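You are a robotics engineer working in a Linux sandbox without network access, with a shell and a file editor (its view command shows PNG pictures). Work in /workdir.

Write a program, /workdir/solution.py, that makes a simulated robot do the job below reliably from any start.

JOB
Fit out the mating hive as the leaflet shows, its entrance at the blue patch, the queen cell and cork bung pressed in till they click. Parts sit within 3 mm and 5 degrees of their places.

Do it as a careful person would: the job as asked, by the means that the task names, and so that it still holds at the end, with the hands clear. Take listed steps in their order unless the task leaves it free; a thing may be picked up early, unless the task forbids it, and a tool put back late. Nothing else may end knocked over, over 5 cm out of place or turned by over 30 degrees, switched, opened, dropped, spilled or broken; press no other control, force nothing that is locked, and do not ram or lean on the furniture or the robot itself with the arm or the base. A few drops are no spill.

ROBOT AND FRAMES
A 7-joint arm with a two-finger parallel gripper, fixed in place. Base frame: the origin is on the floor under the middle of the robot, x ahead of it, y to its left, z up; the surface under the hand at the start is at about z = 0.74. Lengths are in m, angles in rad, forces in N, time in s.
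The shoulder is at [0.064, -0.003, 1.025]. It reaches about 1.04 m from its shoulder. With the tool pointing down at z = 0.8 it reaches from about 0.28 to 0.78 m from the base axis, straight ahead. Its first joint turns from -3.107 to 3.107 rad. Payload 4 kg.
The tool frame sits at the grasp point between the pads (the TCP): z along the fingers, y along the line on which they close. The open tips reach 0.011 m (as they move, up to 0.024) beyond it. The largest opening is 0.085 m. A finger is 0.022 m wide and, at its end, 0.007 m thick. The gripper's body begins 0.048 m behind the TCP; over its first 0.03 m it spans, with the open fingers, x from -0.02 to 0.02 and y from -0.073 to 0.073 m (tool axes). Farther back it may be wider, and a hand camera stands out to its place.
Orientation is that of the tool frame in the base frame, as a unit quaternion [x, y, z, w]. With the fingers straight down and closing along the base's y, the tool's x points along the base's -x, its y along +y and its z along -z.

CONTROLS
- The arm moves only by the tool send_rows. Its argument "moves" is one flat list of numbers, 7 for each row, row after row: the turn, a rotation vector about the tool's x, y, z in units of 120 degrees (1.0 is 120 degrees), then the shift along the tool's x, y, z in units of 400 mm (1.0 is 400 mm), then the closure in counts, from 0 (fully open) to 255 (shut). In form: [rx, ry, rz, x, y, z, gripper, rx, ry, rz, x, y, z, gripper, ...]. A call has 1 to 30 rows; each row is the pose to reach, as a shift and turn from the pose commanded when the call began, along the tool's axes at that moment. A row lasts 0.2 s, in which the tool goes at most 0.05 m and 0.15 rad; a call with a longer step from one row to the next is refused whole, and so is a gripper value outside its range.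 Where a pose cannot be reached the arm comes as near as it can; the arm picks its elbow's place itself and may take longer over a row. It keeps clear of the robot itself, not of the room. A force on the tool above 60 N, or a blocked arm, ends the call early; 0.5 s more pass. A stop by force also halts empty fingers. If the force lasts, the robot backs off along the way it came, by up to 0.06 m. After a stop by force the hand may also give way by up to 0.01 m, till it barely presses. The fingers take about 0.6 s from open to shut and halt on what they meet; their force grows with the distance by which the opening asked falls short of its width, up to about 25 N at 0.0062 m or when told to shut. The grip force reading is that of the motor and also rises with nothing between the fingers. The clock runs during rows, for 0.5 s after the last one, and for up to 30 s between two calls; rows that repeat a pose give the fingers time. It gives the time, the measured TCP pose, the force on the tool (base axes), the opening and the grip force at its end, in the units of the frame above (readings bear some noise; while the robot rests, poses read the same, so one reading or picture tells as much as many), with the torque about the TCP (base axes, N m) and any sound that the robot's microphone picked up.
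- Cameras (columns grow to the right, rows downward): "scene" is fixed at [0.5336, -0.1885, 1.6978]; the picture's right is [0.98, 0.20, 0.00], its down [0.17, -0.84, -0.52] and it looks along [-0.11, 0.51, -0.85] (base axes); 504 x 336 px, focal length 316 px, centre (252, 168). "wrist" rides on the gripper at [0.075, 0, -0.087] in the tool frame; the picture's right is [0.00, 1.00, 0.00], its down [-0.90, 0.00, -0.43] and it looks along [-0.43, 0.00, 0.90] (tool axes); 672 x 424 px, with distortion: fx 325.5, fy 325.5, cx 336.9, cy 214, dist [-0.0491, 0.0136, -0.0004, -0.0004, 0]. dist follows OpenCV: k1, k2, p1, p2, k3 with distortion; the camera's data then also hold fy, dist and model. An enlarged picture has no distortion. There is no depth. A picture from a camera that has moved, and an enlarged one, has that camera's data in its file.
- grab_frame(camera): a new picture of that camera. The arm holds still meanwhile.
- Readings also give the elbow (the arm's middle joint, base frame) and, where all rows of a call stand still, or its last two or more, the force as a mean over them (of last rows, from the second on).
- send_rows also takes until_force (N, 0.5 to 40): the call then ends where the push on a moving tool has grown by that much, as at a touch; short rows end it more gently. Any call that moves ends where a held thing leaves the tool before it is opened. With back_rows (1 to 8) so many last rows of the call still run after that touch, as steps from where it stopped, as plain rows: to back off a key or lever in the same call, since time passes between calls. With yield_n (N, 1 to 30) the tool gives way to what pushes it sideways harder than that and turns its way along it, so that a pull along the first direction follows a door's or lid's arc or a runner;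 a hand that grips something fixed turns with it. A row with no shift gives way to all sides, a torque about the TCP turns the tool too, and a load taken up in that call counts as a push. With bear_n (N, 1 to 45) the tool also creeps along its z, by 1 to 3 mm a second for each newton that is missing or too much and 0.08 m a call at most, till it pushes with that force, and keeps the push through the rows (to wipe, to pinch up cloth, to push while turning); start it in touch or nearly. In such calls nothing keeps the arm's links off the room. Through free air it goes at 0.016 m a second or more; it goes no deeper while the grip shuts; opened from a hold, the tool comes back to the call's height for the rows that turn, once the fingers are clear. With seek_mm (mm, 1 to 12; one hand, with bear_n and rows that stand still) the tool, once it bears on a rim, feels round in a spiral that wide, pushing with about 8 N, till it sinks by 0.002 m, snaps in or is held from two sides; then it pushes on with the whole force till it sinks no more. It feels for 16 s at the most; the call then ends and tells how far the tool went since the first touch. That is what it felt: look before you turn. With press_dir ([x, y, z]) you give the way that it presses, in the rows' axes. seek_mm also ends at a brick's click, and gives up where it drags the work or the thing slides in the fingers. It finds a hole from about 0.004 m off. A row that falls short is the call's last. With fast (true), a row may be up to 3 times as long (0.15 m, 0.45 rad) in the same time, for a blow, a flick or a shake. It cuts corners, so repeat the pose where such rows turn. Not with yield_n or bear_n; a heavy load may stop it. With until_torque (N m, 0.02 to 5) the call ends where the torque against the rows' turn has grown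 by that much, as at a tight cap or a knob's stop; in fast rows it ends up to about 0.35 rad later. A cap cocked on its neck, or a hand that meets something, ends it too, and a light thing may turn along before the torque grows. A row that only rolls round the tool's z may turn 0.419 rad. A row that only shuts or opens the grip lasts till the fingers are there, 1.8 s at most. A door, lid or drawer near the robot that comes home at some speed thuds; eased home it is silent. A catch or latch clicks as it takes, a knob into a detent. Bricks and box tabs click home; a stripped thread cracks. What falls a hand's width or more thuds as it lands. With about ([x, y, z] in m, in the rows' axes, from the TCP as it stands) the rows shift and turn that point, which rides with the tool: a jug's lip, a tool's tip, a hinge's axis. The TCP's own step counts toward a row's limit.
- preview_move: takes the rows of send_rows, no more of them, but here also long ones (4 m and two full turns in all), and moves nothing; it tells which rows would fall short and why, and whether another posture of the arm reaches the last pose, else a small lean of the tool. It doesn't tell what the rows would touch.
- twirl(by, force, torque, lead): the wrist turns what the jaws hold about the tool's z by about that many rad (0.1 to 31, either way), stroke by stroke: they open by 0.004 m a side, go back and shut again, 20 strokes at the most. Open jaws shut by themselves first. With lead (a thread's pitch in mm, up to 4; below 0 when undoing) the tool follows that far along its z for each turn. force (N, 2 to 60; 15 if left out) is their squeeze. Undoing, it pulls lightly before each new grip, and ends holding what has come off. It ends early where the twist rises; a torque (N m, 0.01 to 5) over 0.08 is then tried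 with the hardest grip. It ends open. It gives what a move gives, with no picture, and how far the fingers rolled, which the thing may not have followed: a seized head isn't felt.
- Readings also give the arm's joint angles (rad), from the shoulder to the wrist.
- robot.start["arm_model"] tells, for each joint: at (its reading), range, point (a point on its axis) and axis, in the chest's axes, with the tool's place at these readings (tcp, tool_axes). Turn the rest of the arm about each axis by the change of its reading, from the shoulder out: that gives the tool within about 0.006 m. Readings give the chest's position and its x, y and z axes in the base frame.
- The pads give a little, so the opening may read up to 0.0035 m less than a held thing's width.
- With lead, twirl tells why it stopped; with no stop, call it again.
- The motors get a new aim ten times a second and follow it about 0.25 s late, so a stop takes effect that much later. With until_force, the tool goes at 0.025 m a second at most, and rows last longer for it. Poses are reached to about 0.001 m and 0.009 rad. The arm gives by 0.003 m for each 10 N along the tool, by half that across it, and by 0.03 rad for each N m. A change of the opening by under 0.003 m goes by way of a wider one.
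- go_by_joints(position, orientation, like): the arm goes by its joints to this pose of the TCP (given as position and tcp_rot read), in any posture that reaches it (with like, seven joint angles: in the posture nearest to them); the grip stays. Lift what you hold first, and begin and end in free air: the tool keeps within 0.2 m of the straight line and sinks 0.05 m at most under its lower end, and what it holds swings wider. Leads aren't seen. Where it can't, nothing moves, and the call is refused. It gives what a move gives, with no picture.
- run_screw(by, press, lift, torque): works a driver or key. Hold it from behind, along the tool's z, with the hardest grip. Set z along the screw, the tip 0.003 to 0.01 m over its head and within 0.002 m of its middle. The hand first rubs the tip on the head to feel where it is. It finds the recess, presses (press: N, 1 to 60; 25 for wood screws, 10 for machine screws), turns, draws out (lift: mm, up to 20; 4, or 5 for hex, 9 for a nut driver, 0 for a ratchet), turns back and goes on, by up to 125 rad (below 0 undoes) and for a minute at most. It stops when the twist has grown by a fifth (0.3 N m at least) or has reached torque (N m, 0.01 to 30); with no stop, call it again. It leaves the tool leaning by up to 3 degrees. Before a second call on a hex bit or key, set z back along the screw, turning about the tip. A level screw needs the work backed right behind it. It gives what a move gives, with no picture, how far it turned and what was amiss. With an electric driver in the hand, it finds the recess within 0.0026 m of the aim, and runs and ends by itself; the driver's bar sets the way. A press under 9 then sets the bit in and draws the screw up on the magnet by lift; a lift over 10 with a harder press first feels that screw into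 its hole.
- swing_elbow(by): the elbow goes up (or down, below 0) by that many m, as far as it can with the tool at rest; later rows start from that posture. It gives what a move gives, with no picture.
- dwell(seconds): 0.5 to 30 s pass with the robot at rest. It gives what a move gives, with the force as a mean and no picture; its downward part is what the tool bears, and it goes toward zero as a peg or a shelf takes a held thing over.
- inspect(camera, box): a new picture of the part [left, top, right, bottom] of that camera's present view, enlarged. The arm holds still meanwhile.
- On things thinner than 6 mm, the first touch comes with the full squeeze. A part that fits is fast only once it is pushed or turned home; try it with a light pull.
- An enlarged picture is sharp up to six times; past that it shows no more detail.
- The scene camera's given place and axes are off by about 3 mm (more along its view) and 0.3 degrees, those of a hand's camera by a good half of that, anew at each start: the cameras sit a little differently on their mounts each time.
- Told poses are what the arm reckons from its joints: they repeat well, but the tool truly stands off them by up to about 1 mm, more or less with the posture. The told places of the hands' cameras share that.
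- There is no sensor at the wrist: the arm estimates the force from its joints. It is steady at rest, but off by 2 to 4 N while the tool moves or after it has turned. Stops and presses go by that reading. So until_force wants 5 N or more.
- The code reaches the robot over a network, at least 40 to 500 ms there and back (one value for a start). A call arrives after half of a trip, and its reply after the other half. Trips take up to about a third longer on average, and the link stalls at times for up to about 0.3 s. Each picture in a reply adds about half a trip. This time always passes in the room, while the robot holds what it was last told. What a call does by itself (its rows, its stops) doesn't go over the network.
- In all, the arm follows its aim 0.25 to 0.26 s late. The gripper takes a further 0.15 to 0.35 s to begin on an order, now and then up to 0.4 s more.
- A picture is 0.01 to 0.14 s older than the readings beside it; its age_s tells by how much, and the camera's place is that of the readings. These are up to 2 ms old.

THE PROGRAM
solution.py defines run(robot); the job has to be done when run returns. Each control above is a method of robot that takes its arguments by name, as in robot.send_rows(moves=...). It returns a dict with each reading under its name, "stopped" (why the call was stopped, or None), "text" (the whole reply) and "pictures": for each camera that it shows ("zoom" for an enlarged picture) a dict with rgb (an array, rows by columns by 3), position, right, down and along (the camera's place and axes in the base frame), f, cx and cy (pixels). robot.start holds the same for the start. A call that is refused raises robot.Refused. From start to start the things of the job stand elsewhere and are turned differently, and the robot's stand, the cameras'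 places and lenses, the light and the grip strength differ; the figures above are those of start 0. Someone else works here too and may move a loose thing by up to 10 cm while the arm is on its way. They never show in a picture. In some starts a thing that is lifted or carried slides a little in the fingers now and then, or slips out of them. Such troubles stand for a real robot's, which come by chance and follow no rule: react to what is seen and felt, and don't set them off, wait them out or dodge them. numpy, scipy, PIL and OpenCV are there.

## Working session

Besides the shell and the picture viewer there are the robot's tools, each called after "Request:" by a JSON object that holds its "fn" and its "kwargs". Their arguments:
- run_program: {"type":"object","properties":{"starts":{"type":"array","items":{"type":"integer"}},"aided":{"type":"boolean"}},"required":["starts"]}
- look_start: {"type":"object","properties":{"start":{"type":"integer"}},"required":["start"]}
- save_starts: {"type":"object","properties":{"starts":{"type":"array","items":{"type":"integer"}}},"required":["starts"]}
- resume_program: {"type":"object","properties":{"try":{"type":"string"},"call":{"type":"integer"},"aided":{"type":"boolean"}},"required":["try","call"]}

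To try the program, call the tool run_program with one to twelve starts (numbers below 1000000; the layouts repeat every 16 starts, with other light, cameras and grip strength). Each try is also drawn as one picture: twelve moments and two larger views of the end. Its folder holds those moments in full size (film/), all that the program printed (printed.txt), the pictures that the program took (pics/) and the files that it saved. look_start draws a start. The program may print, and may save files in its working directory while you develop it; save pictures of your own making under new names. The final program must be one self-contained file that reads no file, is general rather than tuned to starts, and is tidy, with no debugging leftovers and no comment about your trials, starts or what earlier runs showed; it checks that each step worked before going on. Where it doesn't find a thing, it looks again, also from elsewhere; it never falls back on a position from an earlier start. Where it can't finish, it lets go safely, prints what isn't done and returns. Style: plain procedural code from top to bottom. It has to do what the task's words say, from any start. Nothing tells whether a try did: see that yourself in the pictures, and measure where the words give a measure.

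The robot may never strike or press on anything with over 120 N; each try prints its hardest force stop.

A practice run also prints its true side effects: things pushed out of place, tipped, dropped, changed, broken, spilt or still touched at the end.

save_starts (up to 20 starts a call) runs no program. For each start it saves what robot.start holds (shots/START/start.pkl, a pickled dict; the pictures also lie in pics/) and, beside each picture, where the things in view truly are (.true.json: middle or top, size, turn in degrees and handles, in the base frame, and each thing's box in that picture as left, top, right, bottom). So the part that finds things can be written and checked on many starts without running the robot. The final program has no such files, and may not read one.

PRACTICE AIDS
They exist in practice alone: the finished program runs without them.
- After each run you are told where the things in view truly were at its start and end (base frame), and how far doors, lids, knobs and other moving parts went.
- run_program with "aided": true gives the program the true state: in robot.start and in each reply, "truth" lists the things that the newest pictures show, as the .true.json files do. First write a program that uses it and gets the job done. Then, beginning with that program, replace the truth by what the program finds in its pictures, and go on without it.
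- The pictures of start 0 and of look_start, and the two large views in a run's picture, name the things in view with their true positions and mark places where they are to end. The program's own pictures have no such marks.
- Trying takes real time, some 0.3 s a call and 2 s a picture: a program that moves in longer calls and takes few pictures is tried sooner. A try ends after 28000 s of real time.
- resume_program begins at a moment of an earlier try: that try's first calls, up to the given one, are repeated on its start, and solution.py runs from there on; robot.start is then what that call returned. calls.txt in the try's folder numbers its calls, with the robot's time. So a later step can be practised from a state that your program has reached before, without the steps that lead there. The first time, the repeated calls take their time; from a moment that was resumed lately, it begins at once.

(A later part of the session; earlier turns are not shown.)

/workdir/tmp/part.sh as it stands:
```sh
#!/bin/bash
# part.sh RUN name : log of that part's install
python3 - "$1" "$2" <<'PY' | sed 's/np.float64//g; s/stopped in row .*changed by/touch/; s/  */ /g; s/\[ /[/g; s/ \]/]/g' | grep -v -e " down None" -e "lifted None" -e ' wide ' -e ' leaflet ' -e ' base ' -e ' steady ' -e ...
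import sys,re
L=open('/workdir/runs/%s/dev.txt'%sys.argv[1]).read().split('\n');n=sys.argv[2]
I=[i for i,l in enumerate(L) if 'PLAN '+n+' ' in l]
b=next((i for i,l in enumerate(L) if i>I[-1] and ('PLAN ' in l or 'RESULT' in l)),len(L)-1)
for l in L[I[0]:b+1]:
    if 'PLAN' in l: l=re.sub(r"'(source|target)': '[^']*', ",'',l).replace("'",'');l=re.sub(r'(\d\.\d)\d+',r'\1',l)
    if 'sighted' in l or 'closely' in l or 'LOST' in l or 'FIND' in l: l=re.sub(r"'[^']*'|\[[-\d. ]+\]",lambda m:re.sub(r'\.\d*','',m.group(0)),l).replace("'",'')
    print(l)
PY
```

Request:
{"fn": "run_program", "kwargs": {"starts": [108,109,110,111,112,113,114,115,116,117,86,95], "aided": true}}

```text
start 108: the program ran to its end; ended at 992 s after 660 calls; force stops 0; side effects: none; picture: runs/025_start108/film.png
truly, at the start (base frame, m): hive body middle [0.214, 0.802, 0.79], turned -122.0 degrees; floor grille middle [0.129, 0.407, 0.748], turned -52.0 degrees; feeder tub middle [0.361, 0.251, 0.786], turned -58.0 degrees; comb frame middle [0.509, 0.346, 0.788], turned -45.0 degrees; comb frame middle [0.537, 0.318, 0.788], turned -45.0 degrees; comb frame middle [0.566, 0.29, 0.788], turned -45.0 degrees; comb frame middle [0.594, 0.262, 0.788], turned -45.0 degrees; comb frame middle [0.622, 0.233, 0.788], turned -45.0 degrees; crown board middle [0.515, 0.112, 0.753], turned -40.0 degrees; hive roof middle [0.028, 0.627, 0.769], turned -49.0 degrees; queen excluder middle [0.656, 0.2, 0.796], turned -45.0 degrees; queen cell middle [0.187, 0.463, 0.762], turned 45.0 degrees
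truly, at the end (base frame, m): hive body middle [0.368, 0.482, 0.82], turned -45.0 degrees; entrance gate middle [0.296, 0.46, 0.796], turned -45.0 degrees; hive roof middle [0.37, 0.486, 0.891], turned -45.0 degrees; leaflet middle [0.55, 0.641, 0.873], turned -34.0 degrees
The hive is fitted out.

start 109: the program ran to its end; ended at 1429 s after 870 calls; force stops 0; side effects: none; picture: runs/025_start109/film.png
truly, at the start (base frame, m): hive body middle [0.293, 0.667, 0.79], turned -61.0 degrees; floor grille middle [0.277, 0.323, 0.748], turned -46.0 degrees; feeder tub middle [0.478, 0.183, 0.786], turned -49.0 degrees; comb frame middle [0.651, 0.276, 0.788], turned -45.0 degrees; fondant block middle [0.416, 0.229, 0.78], turned 145.0 degrees; comb frame middle [0.679, 0.247, 0.788], turned -45.0 degrees; comb frame middle [0.707, 0.219, 0.788], turned -45.0 degrees; comb frame middle [0.735, 0.191, 0.788], turned -45.0 degrees; entrance gate middle [0.339, 0.262, 0.771], turned -45.0 degrees; comb frame middle [0.764, 0.162, 0.788], turned -45.0 degrees; crown board middle [0.616, 0.052, 0.753], turned -42.0 degrees; hive roof middle [0.152, 0.52, 0.769], turned -45.0 degrees; queen excluder middle [0.797, 0.129, 0.796], turned -45.0 degrees; queen cell middle [0.329, 0.392, 0.762], turned 45.0 degrees; cork bung middle [0.391, 0.3, 0.75], turned -128.0 degrees
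truly, at the end (base frame, m): hive body middle [0.509, 0.41, 0.82], turned -45.0 degrees; entrance gate middle [0.438, 0.388, 0.796], turned -45.0 degrees; hive roof middle [0.513, 0.413, 0.891], turned 135.0 degrees; leaflet middle [0.762, 0.56, 0.873], turned -55.0 degrees
The hive is fitted out.

start 110: the program ran to its end; ended at 1334 s after 750 calls; force stops 0; side effects: none; picture: runs/025_start110/film.png
truly, at the start (base frame, m): hive body middle [0.593, 0.346, 0.79], turned -93.0 degrees; floor grille middle [0.343, 0.144, 0.748], turned -93.0 degrees; feeder tub middle [0.371, -0.128, 0.786], turned -83.0 degrees; comb frame middle [0.555, -0.165, 0.788], turned -90.0 degrees; fondant block middle [0.348, -0.016, 0.78], turned -87.0 degrees; comb frame middle [0.555, -0.205, 0.788], turned -90.0 degrees; comb frame middle [0.555, -0.245, 0.788], turned -90.0 degrees; comb frame middle [0.555, -0.285, 0.788], turned -90.0 degrees; entrance gate middle [0.325, 0.045, 0.771], turned -90.0 degrees; comb frame middle [0.555, -0.325, 0.788], turned -90.0 degrees; crown board middle [0.384, -0.358, 0.753], turned -89.0 degrees; hive roof middle [0.39, 0.36, 0.769], turned -93.0 degrees; queen excluder middle [0.555, -0.372, 0.796], turned -90.0 degrees; queen cell middle [0.41, 0.145, 0.762], turned 0.0 degrees; cork bung middle [0.42, 0.082, 0.75], turned 19.0 degrees; leaflet middle [0.837, -0.043, 0.873], turned -77.0 degrees
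truly, at the end (base frame, m): hive body middle [0.55, 0.031, 0.82], turned -90.0 degrees; entrance gate middle [0.484, 0.066, 0.796], turned 90.0 degrees; hive roof middle [0.556, 0.031, 0.891], turned -90.0 degrees; leaflet middle [0.837, -0.043, 0.873], turned -77.0 degrees
The hive is fitted out.

start 111: the program ran to its end; ended at 1554 s after 869 calls; force stops 0; side effects: none; picture: runs/025_start111/film.png
truly, at the start (base frame, m): hive body middle [0.171, 0.718, 0.79], turned -59.0 degrees; floor grille middle [0.174, 0.375, 0.748], turned -45.0 degrees; feeder tub middle [0.426, 0.127, 0.786], turned 133.0 degrees; comb frame middle [0.545, 0.311, 0.788], turned -45.0 degrees; fondant block middle [0.358, 0.248, 0.78], turned -87.0 degrees; comb frame middle [0.573, 0.283, 0.788], turned -45.0 degrees; comb frame middle [0.601, 0.254, 0.788], turned -45.0 degrees; comb frame middle [0.629, 0.226, 0.788], turned -45.0 degrees; entrance gate middle [0.233, 0.297, 0.771], turned -45.0 degrees; comb frame middle [0.658, 0.198, 0.788], turned -45.0 degrees; crown board middle [0.61, -0.018, 0.753], turned 141.0 degrees; hive roof middle [0.048, 0.547, 0.769], turned -45.0 degrees; queen excluder middle [0.691, 0.164, 0.796], turned -45.0 degrees; queen cell middle [0.206, 0.466, 0.752], turned -133.0 degrees; cork bung middle [0.298, 0.347, 0.75], turned 12.0 degrees
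truly, at the end (base frame, m): hive body middle [0.404, 0.445, 0.82], turned -45.0 degrees; entrance gate middle [0.332, 0.423, 0.796], turned -45.0 degrees; hive roof middle [0.409, 0.447, 0.891], turned -45.0 degrees; leaflet middle [0.685, 0.545, 0.873], turned -65.0 degrees
The hive is fitted out.

start 112: the program ran to its end; ended at 325 s after 148 calls; force stops 0; side effects: none; picture: runs/025_start112/film.png
truly, at the start (base frame, m): hive body middle [0.164, 0.793, 0.79], turned 131.0 degrees; floor grille middle [0.201, 0.41, 0.748], turned -50.0 degrees; feeder tub middle [0.41, 0.248, 0.786], turned -43.0 degrees; comb frame middle [0.58, 0.346, 0.788], turned -45.0 degrees; fondant block middle [0.341, 0.273, 0.78], turned -47.0 degrees; comb frame middle [0.608, 0.318, 0.788], turned -45.0 degrees; comb frame middle [0.636, 0.29, 0.788], turned -45.0 degrees; comb frame middle [0.665, 0.261, 0.788], turned -45.0 degrees; entrance gate middle [0.269, 0.332, 0.771], turned -45.0 degrees; comb frame middle [0.693, 0.233, 0.788], turned -45.0 degrees; crown board middle [0.551, 0.117, 0.753], turned -43.0 degrees; hive roof middle [0.051, 0.634, 0.769], turned -45.0 degrees; queen excluder middle [0.726, 0.2, 0.796], turned -45.0 degrees; queen cell middle [0.258, 0.463, 0.762], turned 45.0 degrees; cork bung middle [0.335, 0.386, 0.75], turned 36.0 degrees
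truly, at the end (base frame, m): hive body middle [0.438, 0.482, 0.82], turned -45.0 degrees; floor grille middle [0.417, 0.51, 0.772], turned -45.0 degrees; feeder tub middle [0.41, 0.248, 0.786], turned -43.0 degrees; comb frame middle [0.58, 0.346, 0.788], turned -45.0 degrees; fondant block middle [0.341, 0.273, 0.78], turned -47.0 degrees; comb frame middle [0.608, 0.318, 0.788], turned -45.0 degrees; comb frame middle [0.636, 0.29, 0.788], turned -45.0 degrees; entrance gate middle [0.269, 0.332, 0.771], turned -45.0 degrees; crown board middle [0.551, 0.117, 0.753], turned -43.0 degrees; hive roof middle [0.051, 0.634, 0.769], turned -45.0 degrees; queen cell middle [0.258, 0.463, 0.762], turned 45.0 degrees; cork bung middle [0.335, 0.386, 0.75], turned 36.0 degrees; leaflet middle [0.604, 0.614, 0.873], turned -38.0 degrees
Not fitted: gate, excluder, tub, fondant, frame 1, frame 2, frame 3, frame 4, frame 5, crown, cell, bung, roof

start 113: the program ran to its end; ended at 1134 s after 733 calls; force stops 0; side effects: none; picture: runs/025_start113/film.png
truly, at the start (base frame, m): hive body middle [0.271, 0.647, 0.79], turned -44.0 degrees; floor grille middle [0.238, 0.383, 0.748], turned -49.0 degrees; feeder tub middle [0.47, 0.197, 0.786], turned -53.0 degrees; comb frame middle [0.615, 0.311, 0.788], turned -45.0 degrees; fondant block middle [0.395, 0.269, 0.78], turned -50.0 degrees; comb frame middle [0.644, 0.283, 0.788], turned -45.0 degrees; comb frame middle [0.672, 0.254, 0.788], turned -45.0 degrees; comb frame middle [0.7, 0.226, 0.788], turned -45.0 degrees; entrance gate middle [0.304, 0.297, 0.771], turned -45.0 degrees; comb frame middle [0.728, 0.198, 0.788], turned -45.0 degrees; crown board middle [0.632, 0.07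, 0.753], turned -47.0 degrees; hive roof middle [0.113, 0.562, 0.769], turned -45.0 degrees; queen excluder middle [0.762, 0.164, 0.796], turned -45.0 degrees; queen cell middle [0.308, 0.355, 0.759], turned 67.0 degrees; cork bung middle [0.39, 0.349, 0.75], turned 159.0 degrees
truly, at the end (base frame, m): hive body middle [0.474, 0.446, 0.82], turned -45.0 degrees; entrance gate middle [0.403, 0.424, 0.796], turned -45.0 degrees; hive roof middle [0.478, 0.449, 0.891], turned -45.0 degrees; leaflet middle [0.689, 0.563, 0.873], turned -52.0 degrees
The hive is fitted out.

start 114: the program ran to its end; ended at 1917 s after 1164 calls; force stops 0; side effects: none; picture: runs/025_start114/film.png
truly, at the start (base frame, m): hive body middle [0.532, 0.32, 0.79], turned -87.0 degrees; floor grille middle [0.285, 0.168, 0.748], turned -100.0 degrees; feeder tub middle [0.303, -0.105, 0.786], turned 91.0 degrees; comb frame middle [0.505, -0.165, 0.788], turned -90.0 degrees; fondant block middle [0.333, -0.034, 0.78], turned -84.0 degrees; comb frame middle [0.505, -0.205, 0.788], turned -90.0 degrees; comb frame middle [0.505, -0.245, 0.788], turned -90.0 degrees; comb frame middle [0.505, -0.285, 0.788], turned -90.0 degrees; entrance gate middle [0.275, 0.045, 0.771], turned -90.0 degrees; comb frame middle [0.505, -0.325, 0.788], turned -90.0 degrees; crown board middle [0.346, -0.312, 0.753], turned -88.0 degrees; hive roof middle [0.338, 0.399, 0.769], turned -89.0 degrees; queen excluder middle [0.505, -0.372, 0.796], turned -90.0 degrees; queen cell middle [0.363, 0.07, 0.759], turned -57.0 degrees; cork bung middle [0.366, 0.039, 0.75], turned -8.0 degrees; leaflet middle [0.78, 0.011, 0.873], turned -106.0 degrees
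truly, at the end (base frame, m): hive body middle [0.501, 0.031, 0.82], turned -90.0 degrees; floor grille middle [0.504, 0.065, 0.772], turned -90.0 degrees; feeder tub middle [0.505, -0.062, 0.816], turned 90.0 degrees; comb frame middle [0.506, 0.129, 0.828], turned -90.0 degrees; fondant block middle [0.507, -0.062, 0.814], turned -90.0 degrees; comb frame middle [0.505, -0.205, 0.788], turned -90.0 degrees; comb frame middle [0.505, -0.245, 0.788], turned -90.0 degrees; comb frame middle [0.505, -0.285, 0.788], turned -90.0 degrees; entrance gate middle [0.434, 0.066, 0.796], turned 90.0 degrees; comb frame middle [0.505, -0.325, 0.788], turned -90.0 degrees; crown board middle [0.346, -0.312, 0.753], turned -88.0 degrees; hive roof middle [0.338, 0.399, 0.769], turned -89.0 degrees; queen excluder middle [0.505, -0.027, 0.818], turned -90.0 degrees; queen cell middle [0.363, 0.07, 0.759], turned -57.0 degrees; cork bung middle [0.366, 0.039, 0.75], turned -8.0 degrees
Not fitted: frame 2, frame 3, frame 4, frame 5, crown, cell, bung, roof

start 115: the program ran to its end; ended at 1255 s after 754 calls; force stops 0; side effects: none; picture: runs/025_start115/film.png
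truly, at the start (base frame, m): hive body middle [0.241, 0.764, 0.79], turned -46.0 degrees; floor grille middle [0.226, 0.416, 0.748], turned -49.0 degrees; feeder tub middle [0.446, 0.209, 0.786], turned -48.0 degrees; comb frame middle [0.58, 0.346, 0.788], turned -45.0 degrees; fondant block middle [0.369, 0.329, 0.78], turned -62.0 degrees; comb frame middle [0.608, 0.318, 0.788], turned -45.0 degrees; comb frame middle [0.636, 0.29, 0.788], turned -45.0 degrees; comb frame middle [0.665, 0.262, 0.788], turned -45.0 degrees; entrance gate middle [0.269, 0.332, 0.771], turned -45.0 degrees; comb frame middle [0.693, 0.233, 0.788], turned -45.0 degrees; crown board middle [0.615, 0.072, 0.753], turned -38.0 degrees; hive roof middle [0.07, 0.641, 0.769], turned -41.0 degrees; queen excluder middle [0.726, 0.2, 0.796], turned -45.0 degrees; queen cell middle [0.235, 0.579, 0.759], turned -128.0 degrees; cork bung middle [0.453, 0.651, 0.75], turned 95.0 degrees
truly, at the end (base frame, m): hive body middle [0.438, 0.482, 0.82], turned -45.0 degrees; entrance gate middle [0.367, 0.46, 0.796], turned -45.0 degrees; hive roof middle [0.442, 0.484, 0.891], turned -45.0 degrees; leaflet middle [0.681, 0.633, 0.873], turned -43.0 degrees
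The hive is fitted out.

start 116: the program ran to its end; ended at 919 s after 611 calls; force stops 0; side effects: none; picture: runs/025_start116/film.png
truly, at the start (base frame, m): hive body middle [0.331, 0.832, 0.79], turned -27.0 degrees; floor grille middle [0.232, 0.414, 0.748], turned -55.0 degrees; feeder tub middle [0.435, 0.191, 0.786], turned -49.0 degrees; comb frame middle [0.615, 0.311, 0.788], turned -45.0 degrees; fondant block middle [0.381, 0.243, 0.78], turned -47.0 degrees; comb frame middle [0.643, 0.283, 0.788], turned -45.0 degrees; comb frame middle [0.672, 0.255, 0.788], turned -45.0 degrees; comb frame middle [0.7, 0.226, 0.788], turned -45.0 degrees; entrance gate middle [0.304, 0.297, 0.771], turned -45.0 degrees; comb frame middle [0.728, 0.198, 0.788], turned -45.0 degrees; crown board middle [0.593, 0.066, 0.753], turned -45.0 degrees; hive roof middle [0.111, 0.606, 0.769], turned -48.0 degrees; queen excluder middle [0.762, 0.165, 0.796], turned -45.0 degrees; queen cell middle [0.33, 0.416, 0.759], turned -45.0 degrees; cork bung middle [0.374, 0.338, 0.75], turned -4.0 degrees
truly, at the end (base frame, m): hive body middle [0.474, 0.445, 0.82], turned -45.0 degrees; entrance gate middle [0.402, 0.422, 0.796], turned -45.0 degrees; hive roof middle [0.478, 0.447, 0.891], turned -45.0 degrees; leaflet middle [0.669, 0.565, 0.873], turned -51.0 degrees
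The hive is fitted out.

start 117: the program ran to its end; ended at 1090 s after 663 calls; force stops 0; side effects: none; picture: runs/025_start117/film.png
truly, at the start (base frame, m): hive body middle [0.604, 0.423, 0.79], turned 9.0 degrees; floor grille middle [0.282, 0.144, 0.748], turned -95.0 degrees; feeder tub middle [0.335, -0.135, 0.786], turned -99.0 degrees; comb frame middle [0.505, -0.165, 0.788], turned -90.0 degrees; fondant block middle [0.339, -0.032, 0.78], turned -76.0 degrees; comb frame middle [0.505, -0.205, 0.788], turned -90.0 degrees; comb frame middle [0.505, -0.245, 0.788], turned -90.0 degrees; comb frame middle [0.505, -0.285, 0.788], turned -90.0 degrees; entrance gate middle [0.275, 0.045, 0.771], turned -90.0 degrees; comb frame middle [0.505, -0.325, 0.788], turned -90.0 degrees; crown board middle [0.332, -0.335, 0.753], turned -81.0 degrees; hive roof middle [0.321, 0.369, 0.769], turned 83.0 degrees; queen excluder middle [0.505, -0.372, 0.796], turned -90.0 degrees; queen cell middle [0.36, 0.145, 0.762], turned 0.0 degrees; cork bung middle [0.358, 0.047, 0.75], turned -69.0 degrees
truly, at the end (base frame, m): hive body middle [0.501, 0.031, 0.82], turned -90.0 degrees; entrance gate middle [0.434, 0.066, 0.796], turned 90.0 degrees; hive roof middle [0.505, 0.031, 0.891], turned 90.0 degrees; leaflet middle [0.759, 0.052, 0.873], turned -98.0 degrees
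The hive is fitted out.

start 86: the program ran to its end; ended at 1095 s after 709 calls; force stops 0; side effects: none; picture: runs/025_start86/film.png
truly, at the start (base frame, m): hive body middle [0.218, 0.747, 0.79], turned -42.0 degrees; floor grille middle [0.156, 0.445, 0.748], turned 49.0 degrees; feeder tub middle [0.368, 0.283, 0.786], turned -45.0 degrees; comb frame middle [0.545, 0.382, 0.788], turned -45.0 degrees; fondant block middle [0.334, 0.345, 0.78], turned -53.0 degrees; comb frame middle [0.573, 0.353, 0.788], turned -45.0 degrees; comb frame middle [0.601, 0.325, 0.788], turned -45.0 degrees; comb frame middle [0.629, 0.297, 0.788], turned -45.0 degrees; entrance gate middle [0.233, 0.368, 0.771], turned -45.0 degrees; comb frame middle [0.658, 0.269, 0.788], turned -45.0 degrees; crown board middle [0.52, 0.165, 0.753], turned -51.0 degrees; hive roof middle [0.044, 0.652, 0.769], turned -47.0 degrees; queen excluder middle [0.691, 0.235, 0.796], turned -45.0 degrees; queen cell middle [0.223, 0.498, 0.762], turned 45.0 degrees; cork bung middle [0.317, 0.425, 0.75], turned -33.0 degrees
truly, at the end (base frame, m): hive body middle [0.404, 0.516, 0.82], turned -45.0 degrees; entrance gate middle [0.332, 0.494, 0.796], turned -45.0 degrees; hive roof middle [0.407, 0.518, 0.891], turned -45.0 degrees; leaflet middle [0.555, 0.701, 0.873], turned -43.0 degrees
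The hive is fitted out.

start 95: the program ran to its end; ended at 1377 s after 859 calls; force stops 0; side effects: none; picture: runs/025_start95/film.png
truly, at the start (base frame, m): hive body middle [0.17, 0.718, 0.79], turned -59.0 degrees; floor grille middle [0.174, 0.375, 0.748], turned -45.0 degrees; feeder tub middle [0.426, 0.127, 0.786], turned 133.0 degrees; comb frame middle [0.544, 0.311, 0.788], turned -45.0 degrees; fondant block middle [0.358, 0.248, 0.78], turned -87.0 degrees; comb frame middle [0.573, 0.283, 0.788], turned -45.0 degrees; comb frame middle [0.601, 0.255, 0.788], turned -45.0 degrees; comb frame middle [0.629, 0.226, 0.788], turned -45.0 degrees; entrance gate middle [0.233, 0.297, 0.771], turned -45.0 degrees; comb frame middle [0.658, 0.198, 0.788], turned -45.0 degrees; crown board middle [0.61, -0.018, 0.753], turned 141.0 degrees; hive roof middle [0.048, 0.547, 0.769], turned -45.0 degrees; queen excluder middle [0.691, 0.165, 0.796], turned -45.0 degrees; queen cell middle [0.205, 0.466, 0.752], turned -133.0 degrees; cork bung middle [0.298, 0.347, 0.75], turned 12.0 degrees
truly, at the end (base frame, m): hive body middle [0.403, 0.447, 0.82], turned -45.0 degrees; hive roof middle [0.406, 0.449, 0.891], turned -45.0 degrees; leaflet middle [0.685, 0.545, 0.873], turned -65.0 degrees
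The hive is fitted out.
```

```bash
cd /workdir; tmp/part.sh 025_start112 gate | tail -40; echo ------; tmp/part.sh 025_start114 "frame 2" | cut -c1-200 | head -120
```

```text
[147 310s p30] PLAN gate {pose: [-0. -14.5 55.1] [-118.7 -118.7 -16.6], width: 44, cost: (21.0), name: gate, opening: 58, room: 6.0, height: 0, seated: True}
[147 310s p30] PLAN gate {pose: [-0. 14.5 55.1] [118.7 118.7 -16.6], width: 44, cost: (28.2), name: gate, opening: 58, room: 6.0, height: 0, seated: True}
[147 310s p30] PLAN gate {pose: [-0. -14.5 55.1] [-118.7 -118.7 -16.6], width: 44, cost: (29.4), name: gate, opening: 58, room: 6.0, height: 0, seated: True}
[147 310s p30] PLAN gate {pose: [-0. 14.5 55.1] [118.7 118.7 -16.6], width: 44, cost: (36.0), name: gate, opening: 58, room: 6.0, height: 0, seated: True}
[147 310s p30] PLAN gate {pose: [-0. -18.9 55.4] [-109.1 -109.1 -31.3], width: 44, cost: (49.4), name: gate, opening: 58, room: 6.0, height: 0, seated: True}
[147 310s p30] PLAN gate {pose: [-0. -14.5 55.1] [-118.7 -118.7 -16.6], width: 44, cost: (81.0), name: gate, opening: 58, room: 6.0, height: 0, seated: True}
[147 310s p30] PLAN gate {pose: [-0. 14.5 55.1] [118.7 118.7 -16.6], width: 44, cost: (88.2), name: gate, opening: 58, room: 6.0, height: 0, seated: True}
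[147 310s p30] PLAN gate {pose: [-0. -14.5 55.1] [-118.7 -118.7 -16.6], width: 44, cost: (89.4), name: gate, opening: 58, room: 6.0, height: 0, seated: True}
[147 310s p30] PLAN gate {pose: [-0. 14.5 55.1] [118.7 118.7 -16.6], width: 44, cost: (96.0), name: gate, opening: 58, room: 6.0, height: 0, seated: True}
[147 310s p30] PLAN gate {pose: [-0. -18.9 55.4] [-109.1 -109.1 -31.3], width: 44, cost: (109.4), name: gate, opening: 58, room: 6.0, height: 0, seated: True}
[147 310s p30] PLAN gate {pose: [-0. -14.5 55.1] [-118.7 -118.7 -16.6], width: 44, cost: (141.0), name: gate, opening: 58, room: 6.0, height: 0, seated: True}
[147 310s p30] PLAN gate {pose: [-0. 14.5 55.1] [118.7 118.7 -16.6], width: 44, cost: (148.2), name: gate, opening: 58, room: 6.0, height: 0, seated: True}
[147 310s p30] PLAN gate {pose: [-0. -14.5 55.1] [-118.7 -118.7 -16.6], width: 44, cost: (149.4), name: gate, opening: 58, room: 6.0, height: 0, seated: True}
[147 310s p30] PLAN gate {pose: [-0. 14.5 55.1] [118.7 118.7 -16.6], width: 44, cost: (156.0), name: gate, opening: 58, room: 6.0, height: 0, seated: True}
[148 324s p30] PRINT Not fitted: gate, excluder, tub, fondant, frame 1, frame 2, frame 3, frame 4, frame 5, crown, cell, bung, roof
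[148 324s p30] USAGE 256 MB 73 s cpu

------
[376 629s p62] PLAN frame 2 {pose: [-0. 0. 97.4] [127.2 127.2 0.], width: 18, cost: (14.3), name: frame 2, opening: 27, room: 4.5, height: 0, seated: True}
[380 637s p63] FIND AGAIN crown [345 -311 740] [-0 -0 -88]
[396 654s p68] sighted crown [346 -312 770] [((0.25), [345 -311 740] [-0 -0 -88]), ((0.19), [344 -286 740] [-0 0 -88]), ((0.16), [343 -232 740] [-0 -0 -88])]
[412 683s p73] sighted crown [476 -312 770] [((0.27), [346 -311 740] [-0 -0 -88]), ((0.19), [345 -286 740] [-0 0 -88]), ((0.19), [343 -232 740] [-0 0 -88])]
[428 712s p78] sighted crown [346 -182 770] [((0.24), [345 -311 739] [-0 -0 -88]), ((0.13), [345 -311 740] [-0 0 91]), ((0.09), [359 -307 747] [2 -1 -96])]
[445 742s p83] sighted crown [216 -312 770] [((0.27), [345 -311 740] [-0 -0 -88]), ((0.17), [344 -294 740] [0 -0 -88]), ((0.14), [345 -330 740] [1 -0 91])]
[462 769s p88] sighted crown [346 -442 770] [((0.2), [345 -311 740] [-0 0 -88]), ((0.07), [345 -311 740] [0 0 91]), ((0.07), [366 -311 741] [1 1 -101])]
[472 788s p91] sighted crown [686 -312 770] [((0.31), [345 -311 740] [-0 -0 -88]), ((0.21), [346 -311 741] [-0 0 92]), ((0.14), [504 -240 763] [2 2 -90])]
[501 833s p100] closely crown 9 [((0.23), [345 -311 740] [-0 -0 -88]), ((0.18), [344 -291 740] [0 -0 -88]), ((0.13), [346 -331 740] [0 -0 91])]
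[517 861s p105] sighted crown [586 -71 770] [((0.36), [345 -311 740] [-0 -0 -88]), ((0.21), [346 -312 742] [-0 0 92]), ((0.14), [437 -297 739] [0 0 -172])]
[533 892s p110] sighted crown [346 28 770] [((0.36), [345 -312 740] [0 0 -88]), ((0.21), [345 -313 741] [0 0 91]), ((0.09), [459 -254 766] [-10 -14 -4])]
[533 892s p110] PLAN frame 2 {pose: [-0. 0. 97.4] [127.2 127.2 0.], width: 18, cost: (14.3), name: frame 2, opening: 27, room: 4.5, height: 0, seated: True}
[541 919s p112] seen frame 2 [0.2 0.1 0.1] [0.11 0.04 0.01] 0.0 joints [-17. 35. 12. 93. -8. 52. 32.]
[542 921s p112] FIND AGAIN frame 2 [504 -204 748] [-0 0 -90]
[558 937s p117] sighted frame 2 [505 -205 770] [((0.21), [369 -252 767] [75 85 -69]), ((0.21), [367 -305 752] [56 69 -76]), ((0.19), [368 -256 763] [77 -65 60])]
[574 967s p122] sighted frame 2 [635 -205 770] [((0.35), [515 -254 821] [71 -69 67]), ((0.26), [530 -255 816] [69 -67 67]), ((0.23), [521 -306 748] [-0 -0 -89])]
[603 1014s p131] closely frame 2 9 [((0.3), [504 -206 748] [-1 -0 -89]), ((0.22), [515 -254 822] [68 -68 69]), ((0.15), [504 -216 749] [-6 -6 -89])]
[619 1038s p136] sighted frame 2 [505 -75 770] [((0.44), [504 -205 749] [-0 -0 90]), ((0.22), [489 -211 748] [-15 -11 -90]), ((0.17), [498 -188 753] [14 -5 86])]
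[648 1082s p145] closely frame 2 9 [((0.2), [504 -203 748] [0 0 -90]), ((0.14), [504 -194 816] [70 -71 68]), ((0.1), [503 -192 816] [61 -64 78])]
[664 1108s p150] sighted frame 2 [375 -205 770] [((0.49), [397 -59 749] [-3 2 -179]), ((0.24), [397 -60 831] [0 178 3]), ((0.2), [367 -259 744] [62 -64 75])]
[693 1151s p159] closely frame 2 9 [((0.25), [397 -61 751] [-5 -2 -179]), ((0.15), [402 -62 833] [0 -178 0]), ((0.17), [401 -23 742] [0 0 180])]
[703 1171s p162] sighted frame 2 [505 -335 770] [((0.4), [503 -206 748] [-0 0 90]), ((0.22), [368 -259 761] [68 81 -73]), ((0.26), [503 -220 740] [0 -0 89])]
[717 1195s p166] sighted frame 2 [845 -205 770] [((0.16), [567 -262 749] [-4 -2 2]), ((0.15), [564 -242 826] [-178 1 2]), ((0.13), [568 -245 837] [-2 179 -3])]
[733 1218s p171] sighted frame 2 [745 35 770] [((0.48), [504 -205 748] [0 0 -90]), ((0.2), [503 -206 830] [-126 126 0]), ((0.12), [558 156 821] [1 120 -104])]
[763 1263s p180] closely frame 2 9 [((0.17), [504 -205 748] [-0 -0 -90]), ((0.07), [512 -156 763] [31 30 -86]), ((0.06), [502 -156 764] [30 -31 85])]
[779 1290s p185] sighted frame 2 [505 135 770] [((0.73), [504 -205 748] [0 0 -90]), ((0.27), [503 -204 826] [-127 125 -1]), ((0.1), [442 56 748] [6 1 179])]
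[809 1339s p194] closely frame 2 9 [((0.19), [504 -204 748] [0 -0 89]), ((0.12), [510 -223 751] [1 -1 90]), ((0.12), [498 -223 751] [1 -1 90])]
[825 1366s p199] sighted frame 2 [264 35 770] [((0.58), [504 -206 748] [-0 -0 -90]), ((0.18), [399 -6 748] [0 -0 -179]), ((0.18), [402 -25 748] [3 -3 179])]
[842 1393s p204] sighted frame 2 [264 -445 770] [((0.23), [372 -376 745] [-64 68 80]), ((0.22), [369 -388 746] [-68 56 71]), ((0.22), [370 -390 748] [-68 67 73])]
[842 1393s p204] FIND AGAIN frame 2 [505 95 787] [-0 -0 -90]
[858 1418s p209] sighted frame 2 [506 95 770] [((0.11), [449 63 834] [0 -175 1]), ((0.09), [443 62 754] [-0 1 0]), ((0.05), [335 67 769] [80 64 -66])]
[871 1442s p213] sighted frame 2 [636 95 770] [((0.33), [524 97 868] [-130 -0 121]), ((0.29), [493 68 862] [-68 70 70]), ((0.29), [445 97 867] [131 2 122])]
[899 1482s p222] closely frame 2 9 [((0.12), [523 98 864] [0 -91 -0]), ((0.1), [443 98 864] [125 0 128]), ((0.06), [512 56 877] [-72 90 54])]
[915 1508s p227] sighted frame 2 [506 225 770] [((0.13), [430 125 788] [11 -110 18]), ((0.13), [428 110 792] [141 4 -99]), ((0.16), [418 2 748] [0 0 -179])]
[931 1538s p232] sighted frame 2 [376 95 770] [((0.2), [429 -31 733] [-6 11 178]), ((0.16), [353 111 761] [10 72 6]), ((0.17), [428 -23 738] [-6 2 179])]
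[947 1568s p237] sighted frame 2 [506 -35 770] [((0.4), [506 -198 750] [5 2 -88]), ((0.25), [509 -190 753] [11 4 -87]), ((0.29), [499 -228 748] [0 -0 -89])]
[976 1615s p246] closely frame 2 9 [((0.16), [504 -204 748] [0 0 -90]), ((0.1), [520 -235 750] [-7 3 91]), ((0.1), [500 -235 749] [-6 3 90])]
[987 1640s p249] sighted frame 2 [846 95 770] [((0.23), [571 158 813] [5 118 -125]), ((0.2), [574 77 819] [-10 128 120]), ((0.15), [569 79 811] [-4 113 127])]
[1000 1662s p253] sighted frame 2 [746 336 770] [((0.16), [563 165 742] [-16 3 86]), ((0.12), [552 186 816] [111 114 -9]), ((0.12), [544 185 739] [-1 -0 92])]
[1016 1686s p258] sighted frame 2 [506 435 770] [((0.41), [365 382 863] [-2 -156 -16]), ((0.25), [338 398 790] [9 21 -0]), ((0.21), [352 384 868] [-172 1 12])]
[1045 1725s p267] closely frame 2 9 [((0.2), [362 384 860] [-0 -158 -12]), ((0.18), [333 390 785] [3 21 0]), ((0.1), [332 400 739] [0 1 -178])]
[1061 1745s p272] sighted frame 2 [265 336 770] [((0.18), [336 401 736] [2 1 -179]), ((0.17), [341 399 728] [6 -0 -179]), ((0.16), [334 389 739] [-0 -0 0])]
[1072 1766s p275] sighted frame 2 [265 -145 770] [((0.37), [398 -51 751] [3 -8 0]), ((0.26), [388 -54 832] [-176 -0 -13]), ((0.21), [370 -375 745] [-60 -64 -68])]
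[1101 1806s p284] closely frame 2 9 [((0.18), [429 -40 841] [-40 -150 77]), ((0.2), [409 -29 736] [3 -5 -179]), ((0.17), [406 -99 789] [6 69 136])]
[1118 1832s p289] sighted frame 2 [506 -245 770] [((0.21), [366 -260 749] [54 68 -78]), ((0.17), [368 -315 751] [66 -55 70]), ((0.16), [366 -261 745] [62 -65 79])]
[1134 1863s p294] sighted frame 2 [746 -145 770] [((0.33), [522 -307 748] [0 0 89]), ((0.3), [520 -308 829] [-127 126 -2]), ((0.28), [537 -307 748] [0 0 90])]
[1163 1908s p303] closely frame 2 9 [((0.1), [518 -285 739] [0 -0 89]), ((0.08), [531 -284 748] [0 0 -89]), ((0.07), [526 -225 753] [-12 -11 -89])]
[1164 1917s p303] PRINT Not fitted: frame 2, frame 3, frame 4, frame 5, crown, cell, bung, roof
[1164 1917s p303] USAGE 354 MB 555 s cpu
```

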